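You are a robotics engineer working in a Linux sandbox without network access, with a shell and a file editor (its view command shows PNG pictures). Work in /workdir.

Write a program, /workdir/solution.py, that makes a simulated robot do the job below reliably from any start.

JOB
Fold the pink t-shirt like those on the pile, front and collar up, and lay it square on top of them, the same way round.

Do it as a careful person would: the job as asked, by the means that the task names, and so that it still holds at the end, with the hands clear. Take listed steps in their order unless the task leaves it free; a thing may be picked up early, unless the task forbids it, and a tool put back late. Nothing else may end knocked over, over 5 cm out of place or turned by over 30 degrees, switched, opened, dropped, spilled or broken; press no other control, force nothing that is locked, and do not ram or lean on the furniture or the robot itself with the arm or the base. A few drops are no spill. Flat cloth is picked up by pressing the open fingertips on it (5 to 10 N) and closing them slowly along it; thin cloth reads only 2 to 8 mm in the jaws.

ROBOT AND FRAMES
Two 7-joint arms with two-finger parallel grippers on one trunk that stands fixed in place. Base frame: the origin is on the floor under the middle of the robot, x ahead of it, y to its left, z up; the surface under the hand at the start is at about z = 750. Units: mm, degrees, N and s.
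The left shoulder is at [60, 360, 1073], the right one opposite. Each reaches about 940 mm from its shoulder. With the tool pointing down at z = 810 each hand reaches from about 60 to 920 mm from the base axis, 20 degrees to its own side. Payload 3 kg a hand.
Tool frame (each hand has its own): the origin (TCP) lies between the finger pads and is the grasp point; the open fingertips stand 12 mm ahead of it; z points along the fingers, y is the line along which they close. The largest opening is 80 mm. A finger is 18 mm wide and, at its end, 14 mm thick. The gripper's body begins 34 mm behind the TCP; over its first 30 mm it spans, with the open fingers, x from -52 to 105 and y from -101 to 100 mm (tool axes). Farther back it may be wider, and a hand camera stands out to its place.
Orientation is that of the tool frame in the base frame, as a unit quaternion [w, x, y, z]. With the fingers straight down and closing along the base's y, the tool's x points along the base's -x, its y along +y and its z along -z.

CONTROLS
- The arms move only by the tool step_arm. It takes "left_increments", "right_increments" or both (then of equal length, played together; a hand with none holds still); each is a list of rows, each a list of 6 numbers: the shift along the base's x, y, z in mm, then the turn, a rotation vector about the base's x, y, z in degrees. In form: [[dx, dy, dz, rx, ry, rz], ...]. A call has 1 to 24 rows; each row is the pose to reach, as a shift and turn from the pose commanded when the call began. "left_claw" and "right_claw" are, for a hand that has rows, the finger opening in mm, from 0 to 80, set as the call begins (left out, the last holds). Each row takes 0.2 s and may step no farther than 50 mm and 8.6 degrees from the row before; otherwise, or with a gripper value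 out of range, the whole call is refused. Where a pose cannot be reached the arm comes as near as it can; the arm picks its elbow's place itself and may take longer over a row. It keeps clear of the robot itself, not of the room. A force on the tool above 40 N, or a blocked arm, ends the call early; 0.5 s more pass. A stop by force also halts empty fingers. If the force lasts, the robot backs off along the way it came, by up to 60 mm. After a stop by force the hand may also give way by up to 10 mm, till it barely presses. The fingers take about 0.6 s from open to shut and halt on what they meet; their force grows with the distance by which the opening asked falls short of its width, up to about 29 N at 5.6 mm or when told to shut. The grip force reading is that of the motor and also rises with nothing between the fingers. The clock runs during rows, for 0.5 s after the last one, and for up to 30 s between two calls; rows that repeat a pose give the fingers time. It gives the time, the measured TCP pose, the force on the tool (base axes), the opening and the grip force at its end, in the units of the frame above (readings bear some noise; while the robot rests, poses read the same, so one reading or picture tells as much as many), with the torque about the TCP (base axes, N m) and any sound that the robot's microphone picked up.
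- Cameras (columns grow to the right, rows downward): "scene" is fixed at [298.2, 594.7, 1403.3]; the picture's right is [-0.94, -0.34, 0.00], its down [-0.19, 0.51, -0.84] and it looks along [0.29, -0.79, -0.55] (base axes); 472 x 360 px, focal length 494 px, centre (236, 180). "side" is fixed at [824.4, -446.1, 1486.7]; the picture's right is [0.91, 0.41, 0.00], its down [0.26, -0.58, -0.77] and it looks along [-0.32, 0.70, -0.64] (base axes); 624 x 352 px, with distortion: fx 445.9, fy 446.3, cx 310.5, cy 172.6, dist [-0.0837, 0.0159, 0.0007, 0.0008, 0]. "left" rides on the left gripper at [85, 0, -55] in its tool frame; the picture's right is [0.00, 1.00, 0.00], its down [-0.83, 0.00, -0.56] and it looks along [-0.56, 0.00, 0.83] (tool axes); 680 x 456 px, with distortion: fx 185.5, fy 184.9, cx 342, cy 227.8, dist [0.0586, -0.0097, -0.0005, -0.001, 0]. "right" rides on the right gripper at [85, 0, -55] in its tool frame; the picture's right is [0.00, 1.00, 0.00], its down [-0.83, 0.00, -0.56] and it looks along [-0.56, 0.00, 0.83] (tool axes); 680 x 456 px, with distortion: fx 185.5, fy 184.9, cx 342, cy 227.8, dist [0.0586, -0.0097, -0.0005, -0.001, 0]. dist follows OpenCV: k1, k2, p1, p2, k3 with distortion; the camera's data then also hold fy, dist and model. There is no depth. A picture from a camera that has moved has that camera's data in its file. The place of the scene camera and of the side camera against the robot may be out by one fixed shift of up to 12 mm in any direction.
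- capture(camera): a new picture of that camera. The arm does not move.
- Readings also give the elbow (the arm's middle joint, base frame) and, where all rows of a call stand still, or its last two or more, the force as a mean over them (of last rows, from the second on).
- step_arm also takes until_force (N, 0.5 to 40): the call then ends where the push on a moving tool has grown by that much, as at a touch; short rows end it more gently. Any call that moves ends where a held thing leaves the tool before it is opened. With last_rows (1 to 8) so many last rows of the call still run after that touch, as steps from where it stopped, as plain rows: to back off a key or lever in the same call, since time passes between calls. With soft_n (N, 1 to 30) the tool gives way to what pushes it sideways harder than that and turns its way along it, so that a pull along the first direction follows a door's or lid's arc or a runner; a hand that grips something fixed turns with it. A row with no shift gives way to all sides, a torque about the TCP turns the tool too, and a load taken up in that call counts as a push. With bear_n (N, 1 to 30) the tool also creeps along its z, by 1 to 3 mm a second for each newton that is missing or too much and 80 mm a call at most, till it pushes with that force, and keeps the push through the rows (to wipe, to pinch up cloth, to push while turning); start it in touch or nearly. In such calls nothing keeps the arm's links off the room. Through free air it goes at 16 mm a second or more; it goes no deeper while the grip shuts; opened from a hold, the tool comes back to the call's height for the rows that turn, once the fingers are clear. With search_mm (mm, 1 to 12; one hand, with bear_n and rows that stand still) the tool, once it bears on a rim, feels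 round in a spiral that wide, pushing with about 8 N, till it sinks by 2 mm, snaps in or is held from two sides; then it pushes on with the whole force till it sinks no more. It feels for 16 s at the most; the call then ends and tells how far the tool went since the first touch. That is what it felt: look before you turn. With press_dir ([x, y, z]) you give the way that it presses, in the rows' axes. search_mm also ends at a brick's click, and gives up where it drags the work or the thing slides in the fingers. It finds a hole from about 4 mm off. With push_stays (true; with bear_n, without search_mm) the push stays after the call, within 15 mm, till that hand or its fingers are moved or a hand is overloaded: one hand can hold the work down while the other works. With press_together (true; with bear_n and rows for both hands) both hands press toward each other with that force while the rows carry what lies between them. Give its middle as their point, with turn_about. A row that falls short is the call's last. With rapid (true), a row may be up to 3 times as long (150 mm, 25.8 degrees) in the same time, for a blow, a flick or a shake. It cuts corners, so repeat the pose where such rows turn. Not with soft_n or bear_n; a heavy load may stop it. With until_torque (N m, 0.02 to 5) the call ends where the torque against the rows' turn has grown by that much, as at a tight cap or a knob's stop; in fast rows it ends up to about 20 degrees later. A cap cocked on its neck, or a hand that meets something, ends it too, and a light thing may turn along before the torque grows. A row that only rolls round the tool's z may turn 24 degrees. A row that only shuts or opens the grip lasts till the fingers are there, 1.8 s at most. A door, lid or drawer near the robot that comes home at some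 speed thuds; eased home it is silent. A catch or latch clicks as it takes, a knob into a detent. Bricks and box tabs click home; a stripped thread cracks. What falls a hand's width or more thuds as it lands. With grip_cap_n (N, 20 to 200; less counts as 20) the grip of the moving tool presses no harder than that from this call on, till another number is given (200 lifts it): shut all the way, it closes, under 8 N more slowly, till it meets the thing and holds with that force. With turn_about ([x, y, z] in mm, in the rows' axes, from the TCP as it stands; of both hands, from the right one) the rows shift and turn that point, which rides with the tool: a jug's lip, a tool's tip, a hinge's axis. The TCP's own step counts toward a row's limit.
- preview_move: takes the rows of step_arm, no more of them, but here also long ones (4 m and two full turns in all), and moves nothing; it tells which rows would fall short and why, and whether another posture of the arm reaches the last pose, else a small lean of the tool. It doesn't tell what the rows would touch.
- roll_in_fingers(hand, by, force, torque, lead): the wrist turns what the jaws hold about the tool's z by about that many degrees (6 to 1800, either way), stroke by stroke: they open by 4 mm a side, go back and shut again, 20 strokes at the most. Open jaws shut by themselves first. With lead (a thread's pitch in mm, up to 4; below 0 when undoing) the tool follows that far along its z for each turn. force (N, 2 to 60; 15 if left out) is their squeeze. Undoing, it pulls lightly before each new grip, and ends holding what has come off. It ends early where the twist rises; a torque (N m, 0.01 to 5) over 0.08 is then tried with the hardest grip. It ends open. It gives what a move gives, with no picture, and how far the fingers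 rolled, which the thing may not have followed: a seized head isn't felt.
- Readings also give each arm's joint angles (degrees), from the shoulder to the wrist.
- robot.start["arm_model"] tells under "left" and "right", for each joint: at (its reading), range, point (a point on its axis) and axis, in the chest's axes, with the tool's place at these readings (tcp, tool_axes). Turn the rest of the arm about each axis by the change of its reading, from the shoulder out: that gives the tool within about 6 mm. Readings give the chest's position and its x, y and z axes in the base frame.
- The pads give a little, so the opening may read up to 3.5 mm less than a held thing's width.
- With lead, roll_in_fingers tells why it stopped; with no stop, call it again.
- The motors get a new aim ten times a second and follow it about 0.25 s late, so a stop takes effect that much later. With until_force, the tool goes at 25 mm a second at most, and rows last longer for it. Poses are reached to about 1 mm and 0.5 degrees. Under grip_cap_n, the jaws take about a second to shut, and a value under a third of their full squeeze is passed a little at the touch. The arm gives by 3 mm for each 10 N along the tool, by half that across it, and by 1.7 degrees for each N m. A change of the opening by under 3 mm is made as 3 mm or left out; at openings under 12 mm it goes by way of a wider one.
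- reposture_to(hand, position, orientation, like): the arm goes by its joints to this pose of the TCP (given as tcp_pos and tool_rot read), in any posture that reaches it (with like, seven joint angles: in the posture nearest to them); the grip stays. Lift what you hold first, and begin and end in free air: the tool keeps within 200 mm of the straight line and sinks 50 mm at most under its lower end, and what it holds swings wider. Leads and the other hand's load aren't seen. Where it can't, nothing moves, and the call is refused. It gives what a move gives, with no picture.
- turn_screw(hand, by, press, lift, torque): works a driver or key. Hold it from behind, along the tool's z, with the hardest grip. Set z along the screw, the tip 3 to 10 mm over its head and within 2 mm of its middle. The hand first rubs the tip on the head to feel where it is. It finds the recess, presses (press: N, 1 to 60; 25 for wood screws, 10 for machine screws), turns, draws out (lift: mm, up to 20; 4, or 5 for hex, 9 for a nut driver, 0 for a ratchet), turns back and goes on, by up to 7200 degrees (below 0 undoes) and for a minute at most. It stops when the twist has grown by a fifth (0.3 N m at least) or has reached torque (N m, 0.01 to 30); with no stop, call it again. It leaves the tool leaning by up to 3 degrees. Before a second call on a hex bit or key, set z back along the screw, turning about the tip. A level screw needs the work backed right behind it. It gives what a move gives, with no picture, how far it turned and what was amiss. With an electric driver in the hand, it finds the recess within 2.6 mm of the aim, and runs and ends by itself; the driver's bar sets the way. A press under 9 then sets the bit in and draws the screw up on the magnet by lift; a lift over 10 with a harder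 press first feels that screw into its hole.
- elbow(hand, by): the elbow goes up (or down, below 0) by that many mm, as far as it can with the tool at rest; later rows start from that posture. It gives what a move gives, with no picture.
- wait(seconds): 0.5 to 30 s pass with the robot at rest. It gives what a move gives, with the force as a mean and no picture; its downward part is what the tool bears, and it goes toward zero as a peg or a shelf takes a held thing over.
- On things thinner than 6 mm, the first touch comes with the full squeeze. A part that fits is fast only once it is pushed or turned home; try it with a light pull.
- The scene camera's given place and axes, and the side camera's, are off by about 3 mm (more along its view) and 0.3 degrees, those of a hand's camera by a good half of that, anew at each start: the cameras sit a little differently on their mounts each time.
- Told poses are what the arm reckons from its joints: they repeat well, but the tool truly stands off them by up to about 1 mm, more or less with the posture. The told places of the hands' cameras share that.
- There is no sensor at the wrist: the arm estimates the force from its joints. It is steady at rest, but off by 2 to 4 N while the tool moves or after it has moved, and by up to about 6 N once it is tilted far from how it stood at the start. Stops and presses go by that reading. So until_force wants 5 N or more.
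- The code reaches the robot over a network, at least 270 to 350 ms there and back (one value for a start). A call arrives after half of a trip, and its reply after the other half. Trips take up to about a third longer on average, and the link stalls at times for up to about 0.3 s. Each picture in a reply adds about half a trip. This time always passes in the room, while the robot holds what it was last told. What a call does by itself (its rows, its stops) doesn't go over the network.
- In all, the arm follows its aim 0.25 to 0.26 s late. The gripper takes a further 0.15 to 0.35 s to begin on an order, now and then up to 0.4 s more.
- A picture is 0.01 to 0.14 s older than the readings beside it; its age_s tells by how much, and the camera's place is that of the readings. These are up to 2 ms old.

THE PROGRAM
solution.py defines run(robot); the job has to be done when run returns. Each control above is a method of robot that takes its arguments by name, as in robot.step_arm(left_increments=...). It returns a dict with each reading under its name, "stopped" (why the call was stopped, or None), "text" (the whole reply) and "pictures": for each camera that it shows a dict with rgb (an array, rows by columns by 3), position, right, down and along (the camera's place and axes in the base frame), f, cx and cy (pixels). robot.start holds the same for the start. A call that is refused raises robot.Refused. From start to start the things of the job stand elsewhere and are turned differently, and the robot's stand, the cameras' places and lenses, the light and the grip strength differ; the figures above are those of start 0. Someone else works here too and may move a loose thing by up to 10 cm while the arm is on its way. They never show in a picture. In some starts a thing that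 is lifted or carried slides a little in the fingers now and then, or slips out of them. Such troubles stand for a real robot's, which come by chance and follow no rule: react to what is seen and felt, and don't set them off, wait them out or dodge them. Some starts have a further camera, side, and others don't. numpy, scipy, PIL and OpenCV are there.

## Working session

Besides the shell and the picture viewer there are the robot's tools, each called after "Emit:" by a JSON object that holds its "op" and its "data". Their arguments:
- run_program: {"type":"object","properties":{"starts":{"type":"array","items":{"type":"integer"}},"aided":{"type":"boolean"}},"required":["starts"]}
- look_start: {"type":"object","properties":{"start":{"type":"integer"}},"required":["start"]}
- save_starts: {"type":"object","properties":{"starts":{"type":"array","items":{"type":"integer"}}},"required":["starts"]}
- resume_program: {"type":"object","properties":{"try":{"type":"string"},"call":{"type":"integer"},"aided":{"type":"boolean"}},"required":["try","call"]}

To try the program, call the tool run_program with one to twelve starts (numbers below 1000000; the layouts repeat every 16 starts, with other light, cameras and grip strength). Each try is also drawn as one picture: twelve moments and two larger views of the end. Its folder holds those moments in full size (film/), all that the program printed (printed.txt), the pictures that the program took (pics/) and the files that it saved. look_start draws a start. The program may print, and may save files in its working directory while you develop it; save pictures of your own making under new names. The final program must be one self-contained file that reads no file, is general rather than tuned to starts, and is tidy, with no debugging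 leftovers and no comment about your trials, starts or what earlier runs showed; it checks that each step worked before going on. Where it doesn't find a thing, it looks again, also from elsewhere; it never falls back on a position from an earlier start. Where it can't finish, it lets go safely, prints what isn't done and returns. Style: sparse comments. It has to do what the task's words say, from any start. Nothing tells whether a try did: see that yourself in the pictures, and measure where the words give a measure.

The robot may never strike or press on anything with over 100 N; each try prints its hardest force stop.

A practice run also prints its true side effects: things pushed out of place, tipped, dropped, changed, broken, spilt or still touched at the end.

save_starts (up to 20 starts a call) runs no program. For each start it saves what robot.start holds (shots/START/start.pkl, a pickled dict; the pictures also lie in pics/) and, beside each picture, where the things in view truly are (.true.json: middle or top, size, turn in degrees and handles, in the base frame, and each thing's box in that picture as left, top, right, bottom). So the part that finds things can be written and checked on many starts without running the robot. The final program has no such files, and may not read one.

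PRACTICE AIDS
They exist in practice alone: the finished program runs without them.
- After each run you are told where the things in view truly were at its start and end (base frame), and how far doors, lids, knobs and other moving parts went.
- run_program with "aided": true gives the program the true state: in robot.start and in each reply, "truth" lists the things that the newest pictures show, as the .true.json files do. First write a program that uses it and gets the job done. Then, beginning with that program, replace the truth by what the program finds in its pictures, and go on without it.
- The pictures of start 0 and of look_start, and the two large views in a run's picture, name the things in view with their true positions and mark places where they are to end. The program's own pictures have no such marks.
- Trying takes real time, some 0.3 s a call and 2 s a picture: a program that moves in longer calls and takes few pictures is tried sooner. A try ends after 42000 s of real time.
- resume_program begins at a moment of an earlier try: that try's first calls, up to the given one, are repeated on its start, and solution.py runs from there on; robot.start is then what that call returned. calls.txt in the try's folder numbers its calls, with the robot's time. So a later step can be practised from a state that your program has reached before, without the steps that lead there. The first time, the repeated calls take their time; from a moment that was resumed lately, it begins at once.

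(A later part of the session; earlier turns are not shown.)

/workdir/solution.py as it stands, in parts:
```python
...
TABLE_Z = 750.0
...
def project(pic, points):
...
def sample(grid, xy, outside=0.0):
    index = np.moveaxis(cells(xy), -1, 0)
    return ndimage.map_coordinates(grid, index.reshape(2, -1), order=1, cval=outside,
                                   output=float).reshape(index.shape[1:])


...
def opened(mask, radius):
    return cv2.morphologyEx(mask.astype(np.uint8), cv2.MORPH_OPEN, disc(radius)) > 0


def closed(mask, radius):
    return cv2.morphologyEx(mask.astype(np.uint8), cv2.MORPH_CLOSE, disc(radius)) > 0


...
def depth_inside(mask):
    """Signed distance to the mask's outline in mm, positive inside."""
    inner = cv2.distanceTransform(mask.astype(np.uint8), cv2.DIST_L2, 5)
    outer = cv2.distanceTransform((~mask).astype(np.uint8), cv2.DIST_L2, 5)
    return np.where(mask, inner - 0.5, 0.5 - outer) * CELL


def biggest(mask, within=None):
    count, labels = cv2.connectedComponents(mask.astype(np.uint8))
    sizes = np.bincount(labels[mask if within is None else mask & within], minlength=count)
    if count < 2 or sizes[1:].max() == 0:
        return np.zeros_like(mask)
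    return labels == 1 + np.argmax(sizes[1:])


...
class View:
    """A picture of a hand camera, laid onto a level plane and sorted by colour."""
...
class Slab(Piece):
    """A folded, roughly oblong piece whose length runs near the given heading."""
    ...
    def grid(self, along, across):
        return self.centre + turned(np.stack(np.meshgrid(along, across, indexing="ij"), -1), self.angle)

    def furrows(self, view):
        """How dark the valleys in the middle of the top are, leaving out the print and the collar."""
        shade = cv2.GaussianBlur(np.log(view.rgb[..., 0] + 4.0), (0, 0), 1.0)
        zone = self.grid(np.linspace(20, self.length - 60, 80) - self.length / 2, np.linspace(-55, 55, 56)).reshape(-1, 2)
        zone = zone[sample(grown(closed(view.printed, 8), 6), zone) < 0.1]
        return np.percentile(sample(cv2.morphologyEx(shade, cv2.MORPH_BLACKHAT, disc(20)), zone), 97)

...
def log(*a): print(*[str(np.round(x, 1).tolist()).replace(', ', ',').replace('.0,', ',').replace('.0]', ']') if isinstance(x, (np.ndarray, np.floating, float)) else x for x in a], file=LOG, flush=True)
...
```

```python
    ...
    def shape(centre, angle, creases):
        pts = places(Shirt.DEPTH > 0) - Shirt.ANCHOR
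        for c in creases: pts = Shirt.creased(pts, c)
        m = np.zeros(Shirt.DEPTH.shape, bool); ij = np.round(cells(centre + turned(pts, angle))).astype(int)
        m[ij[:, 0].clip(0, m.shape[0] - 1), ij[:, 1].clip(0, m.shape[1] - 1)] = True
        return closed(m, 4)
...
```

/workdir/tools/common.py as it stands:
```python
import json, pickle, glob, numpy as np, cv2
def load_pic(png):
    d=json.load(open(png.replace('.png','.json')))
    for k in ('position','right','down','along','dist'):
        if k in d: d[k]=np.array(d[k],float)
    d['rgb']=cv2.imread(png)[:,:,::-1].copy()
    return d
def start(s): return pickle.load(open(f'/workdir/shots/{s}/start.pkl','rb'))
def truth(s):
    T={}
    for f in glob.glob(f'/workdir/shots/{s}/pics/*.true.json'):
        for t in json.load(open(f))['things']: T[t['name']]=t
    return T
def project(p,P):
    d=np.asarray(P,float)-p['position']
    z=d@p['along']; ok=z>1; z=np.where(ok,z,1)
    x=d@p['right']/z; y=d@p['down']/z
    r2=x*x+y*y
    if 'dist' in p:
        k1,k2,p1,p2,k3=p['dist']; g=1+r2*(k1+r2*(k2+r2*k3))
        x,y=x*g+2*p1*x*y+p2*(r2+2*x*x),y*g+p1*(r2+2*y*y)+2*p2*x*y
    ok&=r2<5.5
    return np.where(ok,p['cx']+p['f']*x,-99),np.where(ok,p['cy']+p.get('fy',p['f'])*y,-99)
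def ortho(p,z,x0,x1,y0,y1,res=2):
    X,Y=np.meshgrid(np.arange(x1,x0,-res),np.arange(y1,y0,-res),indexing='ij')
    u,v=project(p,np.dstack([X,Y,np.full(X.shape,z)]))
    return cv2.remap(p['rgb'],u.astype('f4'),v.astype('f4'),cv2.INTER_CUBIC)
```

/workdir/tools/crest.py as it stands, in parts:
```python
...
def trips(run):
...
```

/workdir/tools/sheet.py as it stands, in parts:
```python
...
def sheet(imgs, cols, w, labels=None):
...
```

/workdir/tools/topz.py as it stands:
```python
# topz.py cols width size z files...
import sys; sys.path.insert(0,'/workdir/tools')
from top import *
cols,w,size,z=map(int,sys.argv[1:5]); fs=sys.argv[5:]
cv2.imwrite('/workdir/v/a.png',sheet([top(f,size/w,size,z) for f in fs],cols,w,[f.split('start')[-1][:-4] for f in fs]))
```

```bash
cd /workdir && for r in 015 016 017; do f=$(ls -d runs/${r}_* | head -1); echo == $r; grep -n -A14 "def sleeve_fold" $f/solution.py | cut -c1-190; grep -n -A12 "def variant" $f/solution.py | cut -c1-200; grep -h VARIANT runs/${r}_*/log.txt | cut -c1-120; done; python tools/profile.py 017
```

```text
== 015
1161:def variant():
1162-    global HEM_HOLD, SHOULDER_HOLD, HEM_FOLD, SLEEVE_FOLD, END_FOLD, CARRY, BOTH_HANDS, HEM_FIRST, TAPER, FINISH, QUICK, SAME_SIDE, PILE_SWEEP
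1163-    k = [0, 1, 2, 5, 6, 9, 12, 13, 15, 7, 10, 11, 3, 14, 4, 8].index(START % 16) % 12
1164-    FINISH = 'fold shoulders stroke shoulders shoulders fold stroke shoulders stroke shoulders fold shoulders'.split()[k]
1165-    BOTH_HANDS = k in (9, 10)
1166-    HEM_FIRST = k in (2, 4, 7)
1167-    QUICK = k % 4 != 3
1168-    SAME_SIDE = k in (4, 6, 11)
1169-    TAPER = [10.0, 22.0][(k // 2) % 2]
1170-    SHOULDER_HOLD = ({3: 110.0, 7: 160.0, 11: 160.0}.get(k, 140.0), 18.0, 0.0, 38.0)
1171-    HEM_FOLD = [(14, 14, 0, 34), (12, 12, 45, 40), (20, 14, 0, 38)][k % 3]
1172-    SLEEVE_FOLD = [(22, 0, 0, 38), (16, 0, 0, 38), (22, 0, 0, 38), (17, 0, 85, 42)][(k + k // 4) % 4]
1173-    END_FOLD = [(13, 22, 0, 42), (13, 14, 0, 44), (18, 28, 0, 48)][(k + 2 * (k // 3)) % 3]
VARIANT shoulders both False hemfirst False quick False same False 22.0 110.0 (14, 14, 0, 34) (17, 0, 85, 42) (18, 28, 0
VARIANT shoulders both False hemfirst True quick True same True 10.0 140.0 (12, 12, 45, 40) (16, 0, 0, 38) (13, 22, 0, 4
VARIANT shoulders both True hemfirst False quick True same False 10.0 140.0 (14, 14, 0, 34) (17, 0, 85, 42) (13, 22, 0, 
VARIANT fold both False hemfirst False quick True same False 10.0 140.0 (20, 14, 0, 38) (22, 0, 0, 38) (13, 14, 0, 44) (
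VARIANT fold both True hemfirst False quick True same False 22.0 140.0 (12, 12, 45, 40) (22, 0, 0, 38) (13, 14, 0, 44) (
VARIANT shoulders both False hemfirst False quick False same True 22.0 160.0 (20, 14, 0, 38) (16, 0, 0, 38) (18, 28, 0, 
VARIANT stroke both False hemfirst False quick True same True 22.0 140.0 (14, 14, 0, 34) (17, 0, 85, 42) (13, 14, 0, 44)
VARIANT shoulders both False hemfirst True quick False same False 22.0 160.0 (12, 12, 45, 40) (22, 0, 0, 38) (18, 28, 0,
VARIANT stroke both False hemfirst False quick True same False 10.0 140.0 (20, 14, 0, 38) (22, 0, 0, 38) (13, 22, 0, 42)
VARIANT fold both False hemfirst False quick True same False 10.0 140.0 (14, 14, 0, 34) (22, 0, 0, 38) (13, 22, 0, 42) (
VARIANT shoulders both False hemfirst False quick True same False 10.0 140.0 (12, 12, 45, 40) (16, 0, 0, 38) (13, 14, 0,
VARIANT stroke both False hemfirst True quick True same False 22.0 140.0 (20, 14, 0, 38) (22, 0, 0, 38) (18, 28, 0, 48) 
== 016
983:    def sleeve_fold(self, trunk, side, crease):
984-        from_side, _, opening = SLEEVE_FOLD
985-        along, out = trunk.sleeve_end(side) * [1, side] - [0, from_side]
986-        takeup = SLEEVE_TAKEUP + 0.15 * np.clip(215 - out, 0, 50)
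987-        return (Grip(trunk.place(along, side * out), trunk.angle, opening),
988-                trunk.place(along - SLEEVE_PATH[0], side * (2 * (crease + takeup) - out)))
989-
990-    def hem_fold(self, trunk, side, crease, hem):
991-        from_side, from_end, opening = HEM_FOLD
992-        grip = Grip(trunk.hem_corner(side) + turned((from_end, -side * from_side), trunk.angle), trunk.angle, opening)
993-        return grip, trunk.place(hem[0] + from_end, side * (2 * (crease + HEM_TAKEUP) - side * hem[1] + from_side))
994-
995-    def fold_side(self, trunk, side, crease, hem, land):
996-        folds = [self.sleeve_fold(trunk, side, crease)] + [self.hem_fold(trunk, side, crease, hem)] * BOTH_HANDS
997-        trunk.see(self.fold(folds, 3.0, land, SLEEVE_PATH[2], trunk.centre, -SLEEVE_PATH[1] * direction(trunk.angle)))
1189:def variant():
1190-    global HEM_FOLD, CARRY, BOTH_HANDS, SLEEVE_PATH, LAND, FOLD_SWEEP, HALF_ALONE, PILE_SWEEP, DRAW, HEM_TAKEUP
1191-    k = [0, 1, 2, 5, 6, 9, 12, 13, 15, 7, 10, 11, 3, 14, 4, 8].index(START % 16) % 12
1192-    BOTH_HANDS = k in (9, 10)
1193-    a, b, c, d, two = (0, 0, 0.9), (28, 0, 0.5), (8, 30, 0.6), (12, 0, 0.25), (0, 0, 0.5)
1194-    SLEEVE_PATH = [b, a, b, c, d, c, c, b, a, two, two, d][k]
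1195-    LAND, FOLD_SWEEP = [((20, 30), 45), ((14, 22), 30), ((20, 30), 1)][[0, 0, 0, 0, 1, 1, 2, 1, 2, 2, 0, 0][k]]
1196-    HEM_TAKEUP = 10.0 if k in (10, 4, 7, 0) else 3.0
1197-    HALF_ALONE = k in (2, 5, 8, 11)
1198-    CARRY = [(0, 10, 44), (0, 6, 40), (0, 16, 50)][k % 3]
1199-    PILE_SWEEP = [40.0, 0.0][(k // 2) % 2]
1200-    DRAW = [40.0, 70.0][(k // 3) % 2]
1201-    log('VARIANT both', BOTH_HANDS, SLEEVE_PATH, LAND, FOLD_SWEEP, HEM_TAKEUP, 'alone', HALF_ALONE, CARRY, PILE_SWEEP, DRAW)
VARIANT both False (28, 0, 0.5) (20, 30) 45 10.0 alone False (0, 10, 44) 40.0 40.0
VARIANT both False (0, 0, 0.9) (20, 30) 45 3.0 alone False (0, 6, 40) 40.0 40.0
VARIANT both False (28, 0, 0.5) (20, 30) 45 3.0 alone True (0, 16, 50) 0.0 40.0
VARIANT both False (8, 30, 0.6) (20, 30) 45 3.0 alone False (0, 10, 44) 0.0 70.0
VARIANT both False (12, 0, 0.25) (14, 22) 30 10.0 alone False (0, 6, 40) 40.0 70.0
VARIANT both True (0, 0, 0.5) (20, 30) 1 3.0 alone False (0, 10, 44) 40.0 70.0
VARIANT both False (8, 30, 0.6) (14, 22) 30 3.0 alone True (0, 16, 50) 40.0 70.0
VARIANT both True (0, 0, 0.5) (20, 30) 45 10.0 alone False (0, 6, 40) 0.0 70.0
VARIANT both False (12, 0, 0.25) (20, 30) 45 3.0 alone True (0, 16, 50) 0.0 70.0
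VARIANT both False (8, 30, 0.6) (20, 30) 1 3.0 alone False (0, 10, 44) 0.0 40.0
VARIANT both False (28, 0, 0.5) (14, 22) 30 10.0 alone False (0, 6, 40) 0.0 40.0
VARIANT both False (0, 0, 0.9) (20, 30) 1 3.0 alone True (0, 16, 50) 40.0 40.0
== 017
1016:    def sleeve_fold(self, trunk, side, crease):
1017-        """A sleeve that trails toward the collar is first drawn out to where it belongs."""
1018-        from_side, _, opening = SLEEVE_FOLD
1019-        along, out = trunk.sleeve_end(side) * [1, side]
1020-        trailing = max(along - SLEEVE[0], 0.0)
1021-        if trailing < 10 and CUFF_SHIFT:
1022-            along -= CUFF_SHIFT
1023-            out = side * trunk.side(side, along, 4)
1024-        grip = Grip(trunk.place(along, side * (out - from_side)), trunk.angle, opening)
1025-        along, out = along - trailing, max(out, min(out + 1.1 * trailing, SLEEVE[1] - 5)) - from_side
1026-        return grip, trunk.place(along, side * out), trunk.place(along - SLEEVE_PATH[0], side * (2 * (crease + SLEEVE_TAKEUP) - out))
1027-
1028-    def hem_fold(self, trunk, side, crease, hem):
1029-        from_side, from_end, opening = HEM_FOLD
1030-        grip = Grip(trunk.hem_corner(side) + turned((from_end, -side * from_side), trunk.angle), trunk.angle, opening)
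1255:def variant():
1256-    global CARRY, SLEEVE_PATH, CUFF_SHIFT, DRAW
1257-    k = [0, 1, 2, 5, 6, 9, 12, 13, 15, 7, 10, 11, 3, 14, 4, 8].index(START % 16) % 12
1258-    SLEEVE_PATH, CUFF_SHIFT = [((12, 0, 0.25), 0), ((0, 15, 0.25), 0), ((6, 0, 0.25), 28), ((-8, 30, 0.3), 0)][k % 4]
1259-    CARRY = [(0, 14, 48), (0, 21, 60), (0, 27, 72)][[0, 1, 0, 2, 1, 2, 1, 1, 2, 0, 2, 1][k]]
1260-    log('VARIANT', SLEEVE_PATH, CUFF_SHIFT, CARRY, DRAW)
1261-
1262-def setup(spy):
1263-    variant(); spy.cap = 300
1264-    def peek(w, opening, prev):
1265-        return ['right'] if w == 'stack' and prev == 'stack' and not opening and spy.last['right_tcp_pos'][0] > spy.job.pile.centre[0] else []
1266-    spy.peek = peek
1267-    old = Job.flaws
VARIANT (12, 0, 0.25) 0 (0, 14, 48) 70.0
VARIANT (0, 15, 0.25) 0 (0, 21, 60) 70.0
VARIANT (6, 0, 0.25) 28 (0, 14, 48) 70.0
VARIANT (-8, 30, 0.3) 0 (0, 27, 72) 70.0
VARIANT (12, 0, 0.25) 0 (0, 21, 60) 70.0
VARIANT (0, 15, 0.25) 0 (0, 14, 48) 70.0
VARIANT (0, 15, 0.25) 0 (0, 27, 72) 70.0
VARIANT (6, 0, 0.25) 28 (0, 27, 72) 70.0
VARIANT (-8, 30, 0.3) 0 (0, 21, 60) 70.0
VARIANT (6, 0, 0.25) 28 (0, 21, 60) 70.0
VARIANT (-8, 30, 0.3) 0 (0, 21, 60) 70.0
VARIANT (12, 0, 0.25) 0 (0, 27, 72) 70.0
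128  47 sle  1 145 135 124 113 105  98  91  85  | other 156 154 155 154 150 201 224 184
128  53 hem  1  97 105 108 109 107 100  93  85  | other 154 150 151 148 146 203 222 170
128  60 sle -1 116 110 103 100  94  89  88  82  | other  93 101 106 105 101  92  84  75
129  62 sle  1 124 119 112 106 101  96  95  98  | other 155 152 151 149 146 190 216 181
129  68 sle -1 129 120 112 105  98  93  92  87  | other 126 119 111 104  97  90  81  78
129  75 hem -1  85  91 101 101 100  95  92  87  | other 114 109 102  96  91  86  81  80
130  46 sle -1 121 116 109 104 100  97  93  88  | other 157 154 150 148 146 196 216 146
130  53 sle  1 140 147 108  99  93  93  96  90  | other 119 115 109 103  98  93  87  80
130  59 hem  1  79  81  85  89  90  94  99  94  | other 129 122 113 105  97  91  83  75
133  36 sle  1 112 137 114  95  94  96 100  97  | other 154 152 151 153 155 219 236 172
133  42 hem  1  79  85  94  98 101 102 105  99  | other 162 158 156 155 155 217 235 164
133  48 sle -1  98  95  96  99  97  97 100 101  | other  75  82  88  91  90  91  92  86
134  84 sle -1 127 117 109 102  95  87  80  77  | other 157 156 154 155 155 204 234 197
134  91 sle  1 133 126 118 110 105  98  93  88  | other 126 116 106  98  89  80  70  64
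134  97 hem  1  84  86  88  88  90  91  93  89  | other 118 108  99  90  82  74  65  59
135  44 sle -1 119 114 106 100  95  92  87  92  | other 156 155 155 152 152 201 233 167
135  50 sle  1 114 107 103  98  93  92  91  89  | other 117 112 105  98  93  88  80  82
137  55 sle  1 119 113 106  99  95  94  93  92  | other 149 151 152 153 156 214 245 199
137  62 sle -1 121 118 113 107 102  99  98  96  | other 119 113 106  98  91  88  84  81
139  46 sle  1 138 127 113 104  95  90  82  88  | other 145 147 148 149 151 198 189 185
139  52 hem  1  88  93  95  98  98  93  85  97  | other 152 151 150 149 150 196 186 182
139  58 sle -1  95  94  92  91  91  87  83  94  | other  89  92  92  92  92  86  77  85
140  73 sle -1 113 107 102  96  91  86  86  85  | other 144 150 151 151 154 208 241 192
140  80 sle  1 138 126 118 107 102  97  95  92  | other 110 105 100  92  87  82  80  75
140  87 hem  1  87  92  99  99 102 101  99  94  | other 106 101  98  91  85  81  78  75
141  42 sle  1 109 105  99  95  92  92  93  90  | other 146 149 150 152 156 217 245 203
141  49 sle -1 107 104 100  99  96  94  94  92  | other 106 102  96  92  88  85  82  78
143  35 sle  1 131 126 117 111 103  97  94  86  | other 154 153 153 152 152 210 237 193
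143  41 hem  1  93  95  97 100  99  96  94  86  | other 157 154 152 152 152 209 237 192
143  47 sle -1 116 115 109 104  99  95  94  89  | other  90  92  93  94  92  88  83  77
```

```bash
cd /workdir && grep -l "hemfirst True" runs/015_*/log.txt; for d in $(grep -l "hemfirst True" runs/015_*/log.txt); do echo $d; grep -E "fold|TRUNK|SLAB" $d | cut -c1-150 | tail -22; done; grep -l "both True" runs/01[56]_*/log.txt
```

```text
runs/015_start102/log.txt
runs/015_start109/log.txt
runs/015_start98/log.txt
runs/015_start102/log.txt
  TRUNK err 12.1 [641,-221.2] 530.6 scale [48.8,48.1]
  TRUNK err 27.8 [768.5,-206.9] 279.8 scale [100.4,42.9]
  TRUNK err 19.4 [713.7,-228.5] 115.4 scale [68.4,90.9]
  TRUNK err 21.0 [724.4,-170.8] 279.3 scale [104.1,51.4]
  TRUNK err 6.7 [708.4,-160.8] 97.9 scale [97.7,89.8]
  TRUNK err 6.1 [700.8,-197.8] 109.5 scale [96.4,87]
  TRUNK err 10.1 [656.6,-164.9] 199.1 scale [92.2,95.5]
runs/015_start109/log.txt
  TRUNK err 14.4 [687.9,-211.4] 530.6 scale [48.1,51.2]
  TRUNK err 18.1 [733.8,-221.7] 363.6 scale [57.3,100.2]
  TRUNK err 8.8 [701.8,-211.5] 7.3 scale [78,99.3]
  TRUNK err 9.0 [704.5,-209.4] 8.0 scale [78,100.3]
  TRUNK err 8.7 [705.4,-214.7] 8.4 scale [78.5,100.5]
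  TRUNK err 8.9 [713.2,-213.4] 8.2 scale [76.5,100.3]
  TRUNK err 8.9 [713.1,-213.5] 8.2 scale [76.5,100.4]
  TRUNK err 8.4 [708.6,-215.2] 9.4 scale [78.9,100.8]
  TRUNK err 6.1 [722.6,-225.1] 9.6 scale [78,100.8]
  TRUNK err 10.1 [716.3,-191.4] 103.9 scale [75.1,98]
  TRUNK err 9.6 [715,-192.2] 103.7 scale [74.6,98.9]
runs/015_start98/log.txt
  TRUNK err 12.2 [635.6,-224.7] 533.8 scale [48.9,47.6]
  TRUNK err 30.6 [705.2,-258.6] 188.3 scale [41.1,134.3]
  TRUNK err 10.6 [639.3,-258.9] 124.3 scale [94.1,96.4]
  TRUNK err 10.6 [639.1,-258.5] 124.6 scale [94,96.2]
  TRUNK err 10.5 [639.2,-258.8] 124.6 scale [94.1,96.1]
  TRUNK err 10.2 [636.8,-269.2] 8.9 scale [83.1,100.5]
  TRUNK err 2.4 [572.3,-186.3] 199.5 scale [106.1,100.5]
#68 pinch<fold t=169.1 +2.4 6r 58s r [494,-341,765] f[-2,2,6] g2.2 j3=-19 
#69 fold<fold_side t=171.6 +2.5 8r 50s r [476,-290,776] f[0,1,0] g2.2 j3=-20 
#75 pinch<fold t=184.6 +3.2 6r 62s r [693,42,765] f[-1,-1,7] g3.4 j3=-24 
#76 fold<fold_side t=187.2 +2.6 8r 63s r [762,-155,781] f[0,0,-1] g3.4 j3=-25 
#81 pinch<fold t=205.3 +6.8 6r 128s r [454,-3,764] f[1,-2,4] g3.1 j3=-16 
#82 fold<fold_side t=207.9 +2.6 8r 48s r [533,-229,781] f[0,0,0] g3.1 j3=-21 
  SLAB [571.7,-187.5] angle 197.3 LxW 394.0 179.2 over 16.8 fill 96.1
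#89 pinch<fold t=224.7 +6.8 6r 189s l [713,-71,765] f[1,-1,6] g5.9 j3=20 | r [749,-214,766] f[0,0,6] g3.6 j3=-12 
#90 fold<fold_half t=228.9 +4.2 13r 132s l [426,-159,789] f[0,2,-1] g5.6 j3=15 | r [474,-298,790] f[1,1,0] g3.6 j3=-10 
  SLAB [479.9,-218.1] angle 194.5 LxW 199.9 187.7 over 13.0 fill 92.5
runs/015_start103/log.txt
runs/015_start106/log.txt
runs/016_start119/log.txt
runs/016_start122/log.txt
```

```bash
cd /workdir && ls runs/015_start98 | tail -16 | tr '\n' ' '; python tools/topz.py 6 300 560 760 $(ls runs/015_start98/cap0[6789]*right.pkl | head -6) $(ls runs/020_start15{1,9}/cap0{56,63,69,51,57}_right.pkl 2>/dev/null| head -6)
```

```text
cap071_left.pkl cap072_right.pkl cap078_left.pkl cap079_right.pkl cap084_left.pkl cap085_right.pkl cap093_left.pkl cap094_right.pkl cap096_right.pkl film film.png log.txt peek091_left.pkl pics printed.txt solution.py 
```

View /workdir/v/a.png

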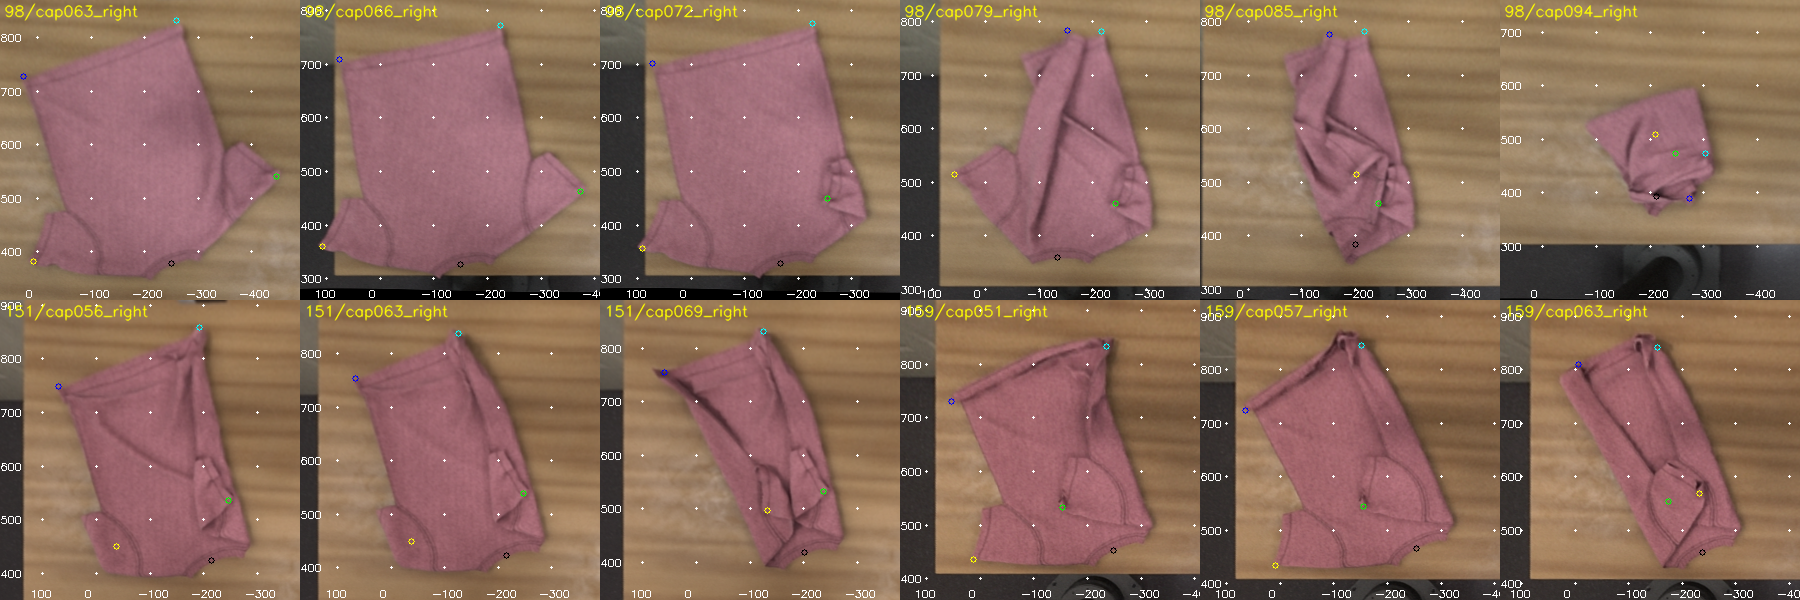

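```bash
cd /workdir && python tools/crest.py 020 && python - <<'E'
import sys; sys.path.insert(0,'/workdir/tools')
from crest import *
from common import ortho
ims=[];names=[]
for name,P,caps in trips('020'):
    im=ortho(caps[0][0],805,P[0]-160,P[0]+160,P[1]-150,P[1]+150,1.3)[:,:,::-1]
    ims.append(np.clip(im*(170/np.percentile(im,85)),0,255).astype(np.uint8)); names.append(name)
cv2.imwrite('/workdir/v/a.png',sheet(ims,8,230,names))
E
grep -h VARIANT runs/020_*/log.txt | tr '\n' ';'
```

```text
144:80 true 106.0 [ 71.  80.  95. 107.]
144:87 true 84.0 [ 68.  74.  77. 128.]
145:102 true 108.0 [ 74.  86. 101. 131.]
145:109 true 91.0 [ 68.  71.  74. 128.]
146:70 true 99.0 [71. 77. 86. 98.]
146:77 true 95.0 [ 74.  80.  86. 104.]
149:109 true 108.0 [ 71.  89.  98. 131.]
149:116 true 97.0 [ 68.  71.  77. 137.]
150:81 true 89.0 [ 74.  80.  83. 134.]
150:88 true 99.0 [71. 77. 83. 89.]
151:85 true 85.0 [71. 77. 80. 83.]
151:92 true 76.0 [68. 74. 74. 77.]
152:88 true 105.0 [ 74.  77.  83. 122.]
152:95 true 93.0 [ 71.  77.  80. 122.]
156:95 true 90.0 [ 68.  77.  83. 113.]
156:102 true 88.0 [68. 74. 80. 86.]
157:55 true 86.0 [68. 74. 77. 83.]
157:62 true 85.0 [68. 71. 74. 83.]
159:79 true 101.0 [71. 77. 80. 95.]
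159:86 true 96.0 [ 71.  77.  80. 125.]
VARIANT (0, 30, 76) 22 10;VARIANT (0, 36, 80) 22 0;VARIANT (0, 30, 76) 32 10;VARIANT (0, 30, 76) 32 0;VARIANT (0, 36, 80) 32 10;VARIANT (0, 30, 76) 22 0;VARIANT (0, 36, 80) 22 10;VARIANT (0, 36, 80) 32 10;VARIANT (0, 36, 80) 22 10;VARIANT (0, 30, 76) 32 10;VARIANT (0, 36, 80) 32 0;VARIANT (0, 30, 76) 22 10;
```

View /workdir/v/a.png

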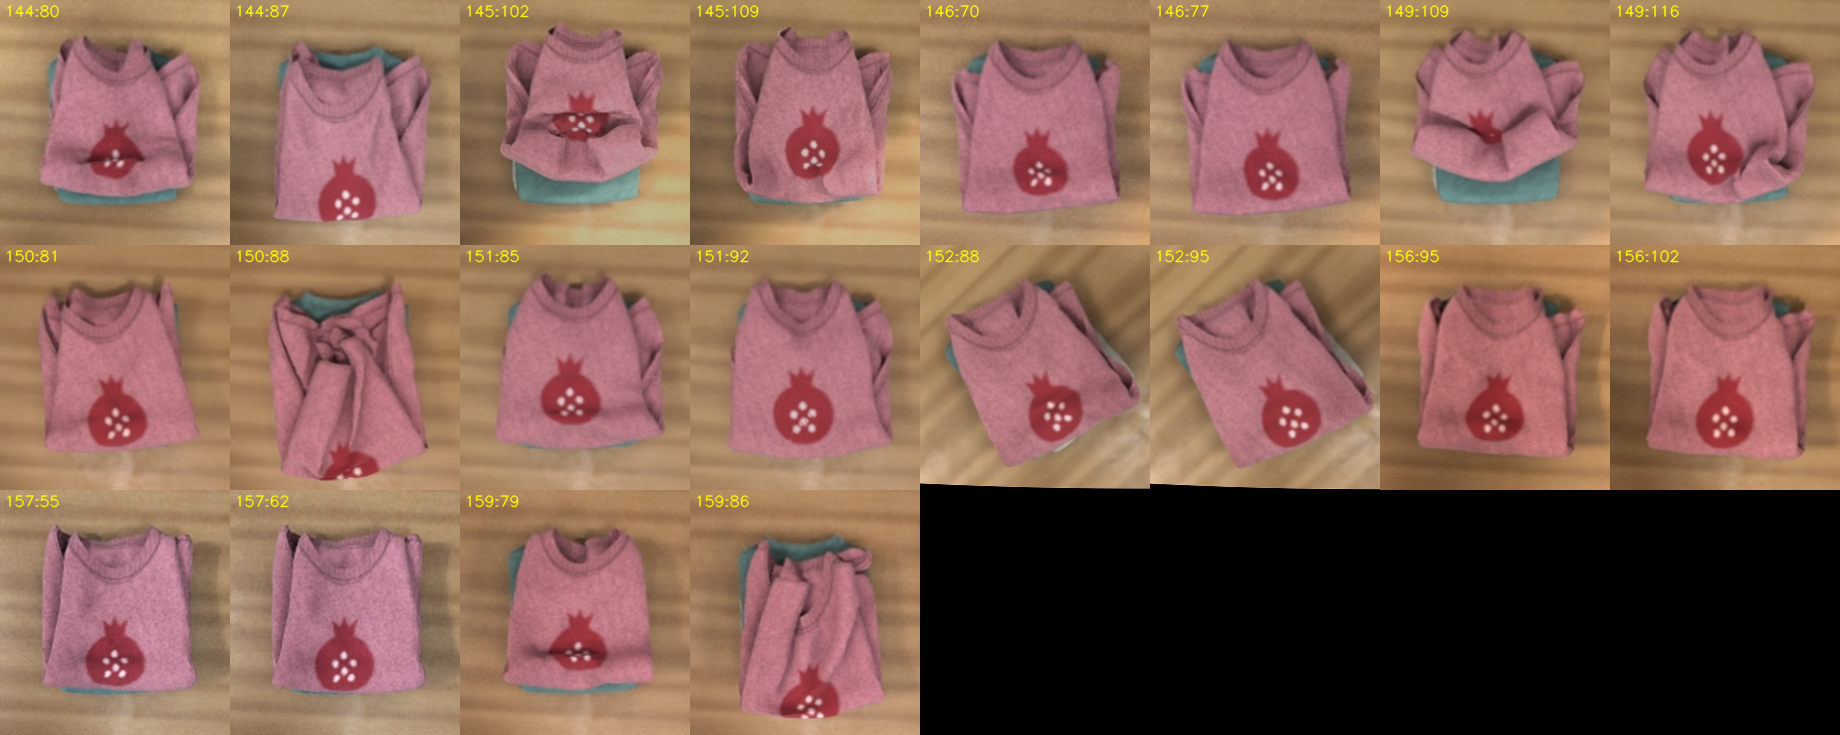

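View /workdir/v/b.png

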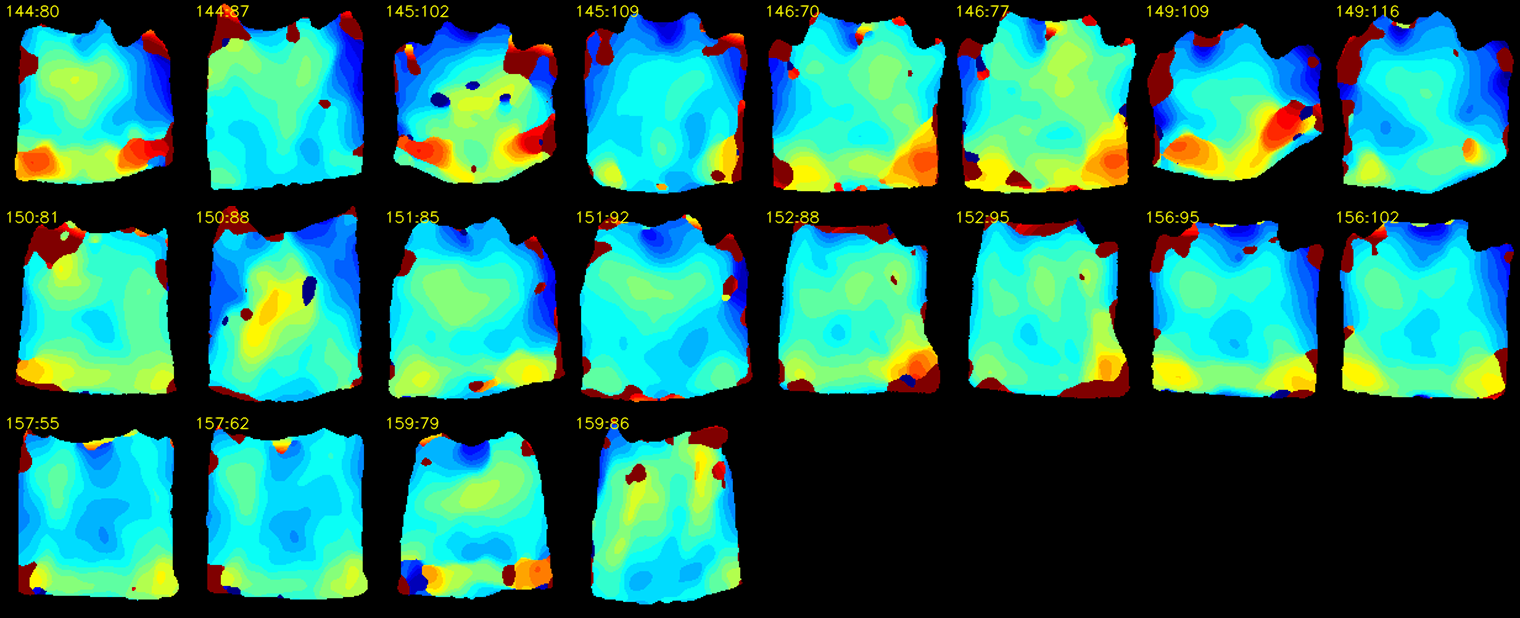

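```bash
cd /workdir && grep -n -A28 "def fold(self" runs/017_start133/solution.py | grep -n -i -E "bulge|paths" ; python tools/topz.py 6 300 520 760 runs/017_start133/cap0{36,42,48}_right.pkl runs/017_start139/cap0{46,52,58}_right.pkl runs/017_start141/cap0{42,49}_right.pkl runs/017_start137/cap0{55,62}_right.pkl runs/017_start135/cap0{44,50}_right.pkl runs/017_start129/cap0{62,68,75}_right.pkl runs/017_start130/cap0{46,53,59}_right.pkl
```

```text
1:989:    def fold(self, folds, top, land, arch, sweep, centre, bulge=np.zeros(2)):
5:993-            grips, goals, yaws, paths = {}, {}, {}, {}
11:999-                paths[hand] = [air_pose(hand, start + (goal - start) * (1 - np.cos(np.pi * s)) / 2 + bulge * np.sin(np.pi * s),
15:1003-                paths[hand].append(air_pose(hand, goal + sweep * unit(goal - start), land + 2, yaws[hand], grip.tilt))
18:1006-            plans.append((margin, grips, yaws, [{h: paths[h][i] for h in hands} for i in range(9)]))
```

View /workdir/v/a.png

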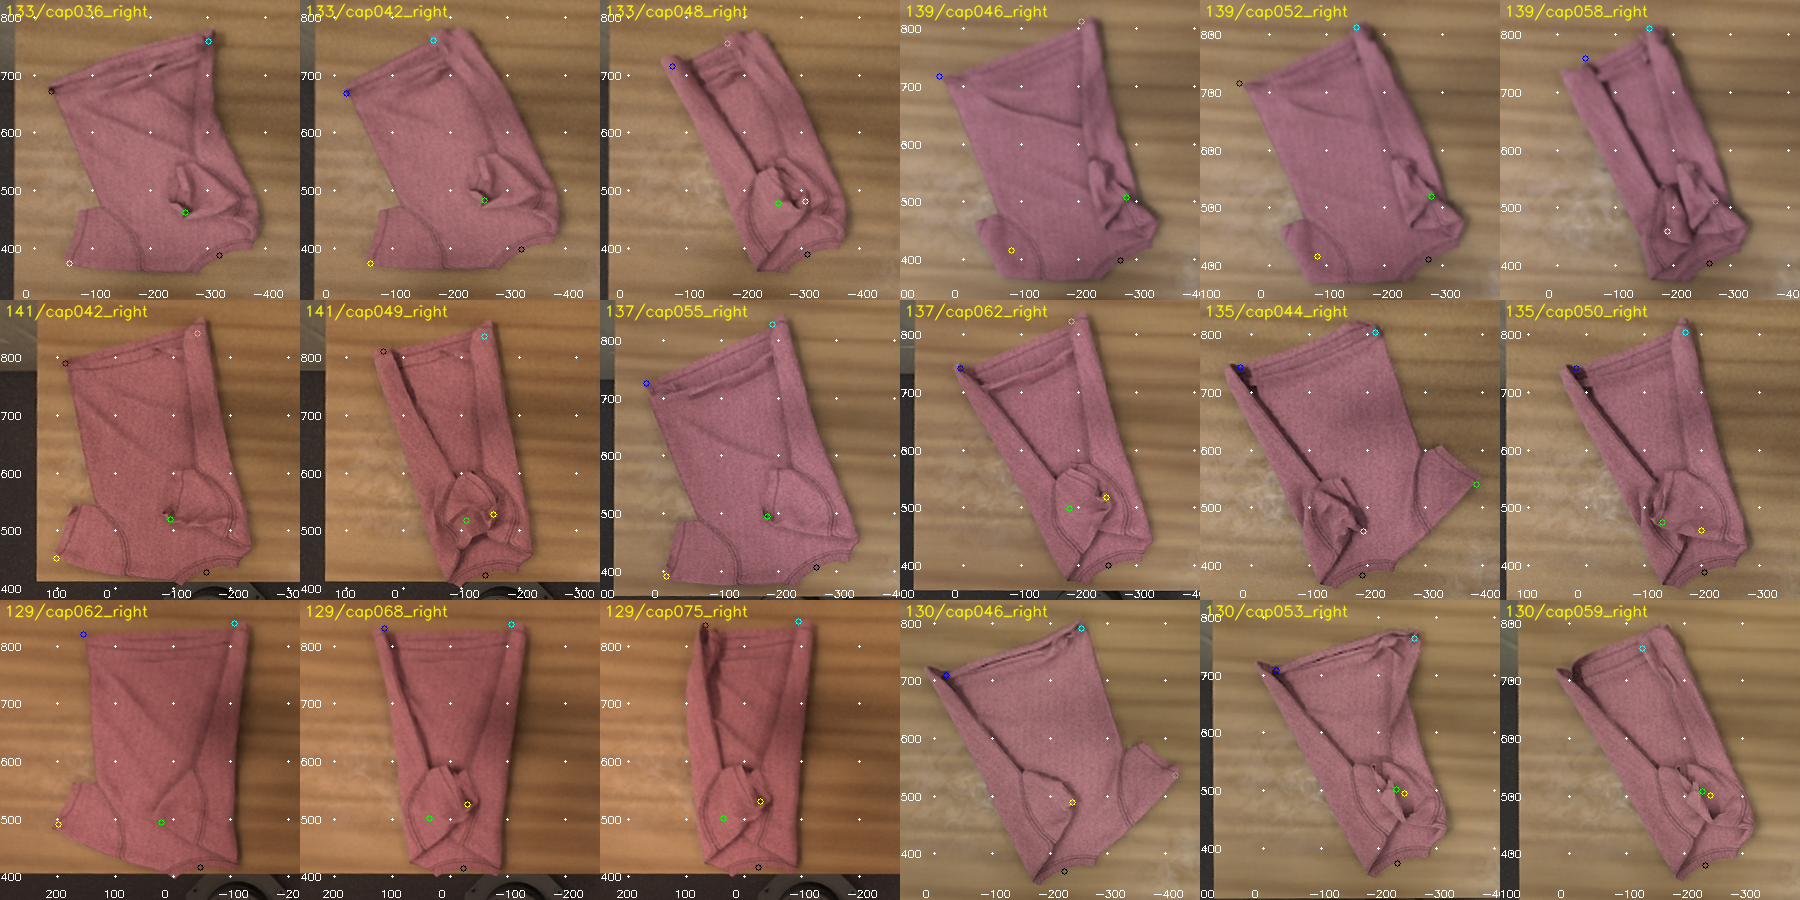

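```bash
cd /workdir && grep -n "TAKEUP" runs/017_start133/solution.py | head -3; grep -n "SLEEVE_PATH\[1\]" runs/017_start133/solution.py; cat > tools/crest2.py <<'E'
import sys; sys.path.insert(0,'/workdir/tools')
from crest import *
def relief2(pics, zone, heights):
    greys = [np.log(pic["rgb"].sum(axis=2, dtype=np.float32) + 12.0) for pic in pics]
    scores = []
    for height in heights:
        points = np.dstack([zone, np.full(zone.shape[:2], TABLE_Z + height)])
        agreement = 1.0
        for pic, grey in zip(pics, greys):
            flat = cv2.remap(grey, *project(pic, points), cv2.INTER_LINEAR)
            grain = cv2.GaussianBlur(flat, (0, 0), 1.0) - cv2.GaussianBlur(flat, (0, 0), 4.0)
            agreement = agreement * grain / np.sqrt(cv2.GaussianBlur(grain * grain, (0, 0), 4.0) + 1e-5)
        scores.append(cv2.GaussianBlur(agreement, (0, 0), 6.0))
    return heights[np.argmax(scores, axis=0)], np.max(scores,axis=0)
for name,P,caps in trips(sys.argv[1]):
    v=View(caps[0][0],54); s=Slab(biggest(closed(opened(v.pink,3),4)),P[2])
    zone=s.grid(*[np.arange(-half, half, 1.5) for half in s.size / 2 - 10])
    H,S=relief2([c[0] for c in caps[1:]],zone,np.arange(20.,140,3)); ins=sample(depth_inside(s.mask),zone)>12
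    lower=np.arange(len(zone))[:,None]<0.6*len(zone)
    print(name,'true',caps[0][1]['top_z']-750,'fur %.2f'%s.furrows(v),'LxW',s.size.round(),'S',np.percentile(S[ins],[10,50]).round(2),[np.percentile(H[ins&m],98) for m in (H<116,(H<116)&lower,S>0.35,S>0.5)], 'bad %.2f'%np.mean(H[ins]>=116))
E
python tools/crest2.py 020
```

```text
652:SLEEVE_TAKEUP, HEM_TAKEUP, HALF_TAKEUP = 10.0, 3.0, 12.0
1026:        return grip, trunk.place(along, side * out), trunk.place(along - SLEEVE_PATH[0], side * (2 * (crease + SLEEVE_TAKEUP) - out))
1031:        return grip, grip.xy, trunk.place(hem[0] + from_end, side * (2 * (crease + HEM_TAKEUP) - side * hem[1] + from_side))
1036:                            -SLEEVE_PATH[1] * direction(trunk.angle)))
144:80 true 106.0 fur 0.18 LxW [202. 194.] S [0.45 0.63] [np.float64(104.0), np.float64(104.0), np.float64(116.0), np.float64(104.0)] bad 0.02
144:87 true 84.0 fur 0.12 LxW [213. 196.] S [0.54 0.69] [np.float64(77.0), np.float64(74.0), np.float64(131.0), np.float64(131.0)] bad 0.03
145:102 true 108.0 fur 0.35 LxW [200. 199.] S [0.36 0.62] [np.float64(104.0), np.float64(107.0), np.float64(137.0), np.float64(134.0)] bad 0.05
145:109 true 91.0 fur 0.10 LxW [223. 200.] S [0.48 0.66] [np.float64(89.0), np.float64(89.0), np.float64(137.0), np.float64(137.0)] bad 0.05
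146:70 true 99.0 fur 0.07 LxW [221. 208.] S [0.47 0.62] [np.float64(104.0), np.float64(107.0), np.float64(110.0), np.float64(107.0)] bad 0.01
146:77 true 95.0 fur 0.06 LxW [224. 209.] S [0.43 0.59] [np.float64(98.0), np.float64(98.0), np.float64(119.0), np.float64(131.0)] bad 0.03
149:109 true 108.0 fur 0.49 LxW [193. 212.] S [0.38 0.61] [np.float64(104.0), np.float64(104.0), np.float64(137.0), np.float64(137.0)] bad 0.03
149:116 true 97.0 fur 0.33 LxW [222. 208.] S [0.46 0.65] [np.float64(83.0), np.float64(86.0), np.float64(131.0), np.float64(131.0)] bad 0.03
150:81 true 89.0 fur 0.07 LxW [213. 186.] S [0.5  0.69] [np.float64(89.0), np.float64(89.0), np.float64(137.0), np.float64(137.0)] bad 0.05
150:88 true 99.0 fur 0.47 LxW [231. 191.] S [0.39 0.61] [np.float64(86.0), np.float64(89.0), np.float64(89.0), np.float64(86.0)] bad 0.01
151:85 true 85.0 fur 0.12 LxW [223. 210.] S [0.55 0.71] [np.float64(86.0), np.float64(86.0), np.float64(113.0), np.float64(110.0)] bad 0.02
151:92 true 76.0 fur 0.07 LxW [229. 210.] S [0.55 0.72] [np.float64(77.0), np.float64(77.0), np.float64(110.0), np.float64(104.0)] bad 0.02
152:88 true 105.0 fur 0.11 LxW [213. 185.] S [0.5  0.69] [np.float64(92.0), np.float64(98.0), np.float64(119.0), np.float64(116.0)] bad 0.03
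152:95 true 93.0 fur 0.11 LxW [221. 185.] S [0.52 0.7 ] [np.float64(86.0), np.float64(89.0), np.float64(92.0), np.float64(89.0)] bad 0.02
156:95 true 90.0 fur 0.10 LxW [220. 207.] S [0.51 0.68] [np.float64(89.0), np.float64(89.0), np.float64(137.0), np.float64(137.0)] bad 0.05
156:102 true 88.0 fur 0.07 LxW [222. 208.] S [0.53 0.69] [np.float64(89.0), np.float64(89.0), np.float64(113.0), np.float64(113.0)] bad 0.02
157:55 true 86.0 fur 0.15 LxW [208. 196.] S [0.52 0.69] [np.float64(83.0), np.float64(83.0), np.float64(83.0), np.float64(83.0)] bad 0.01
157:62 true 85.0 fur 0.14 LxW [210. 196.] S [0.52 0.68] [np.float64(83.0), np.float64(83.0), np.float64(83.0), np.float64(83.0)] bad 0.00
159:79 true 101.0 fur 0.20 LxW [206. 183.] S [0.53 0.68] [np.float64(95.0), np.float64(95.0), np.float64(128.0), np.float64(128.0)] bad 0.04
159:86 true 96.0 fur 0.34 LxW [220. 182.] S [0.4  0.63] [np.float64(86.0), np.float64(80.0), np.float64(128.0), np.float64(125.0)] bad 0.04
```

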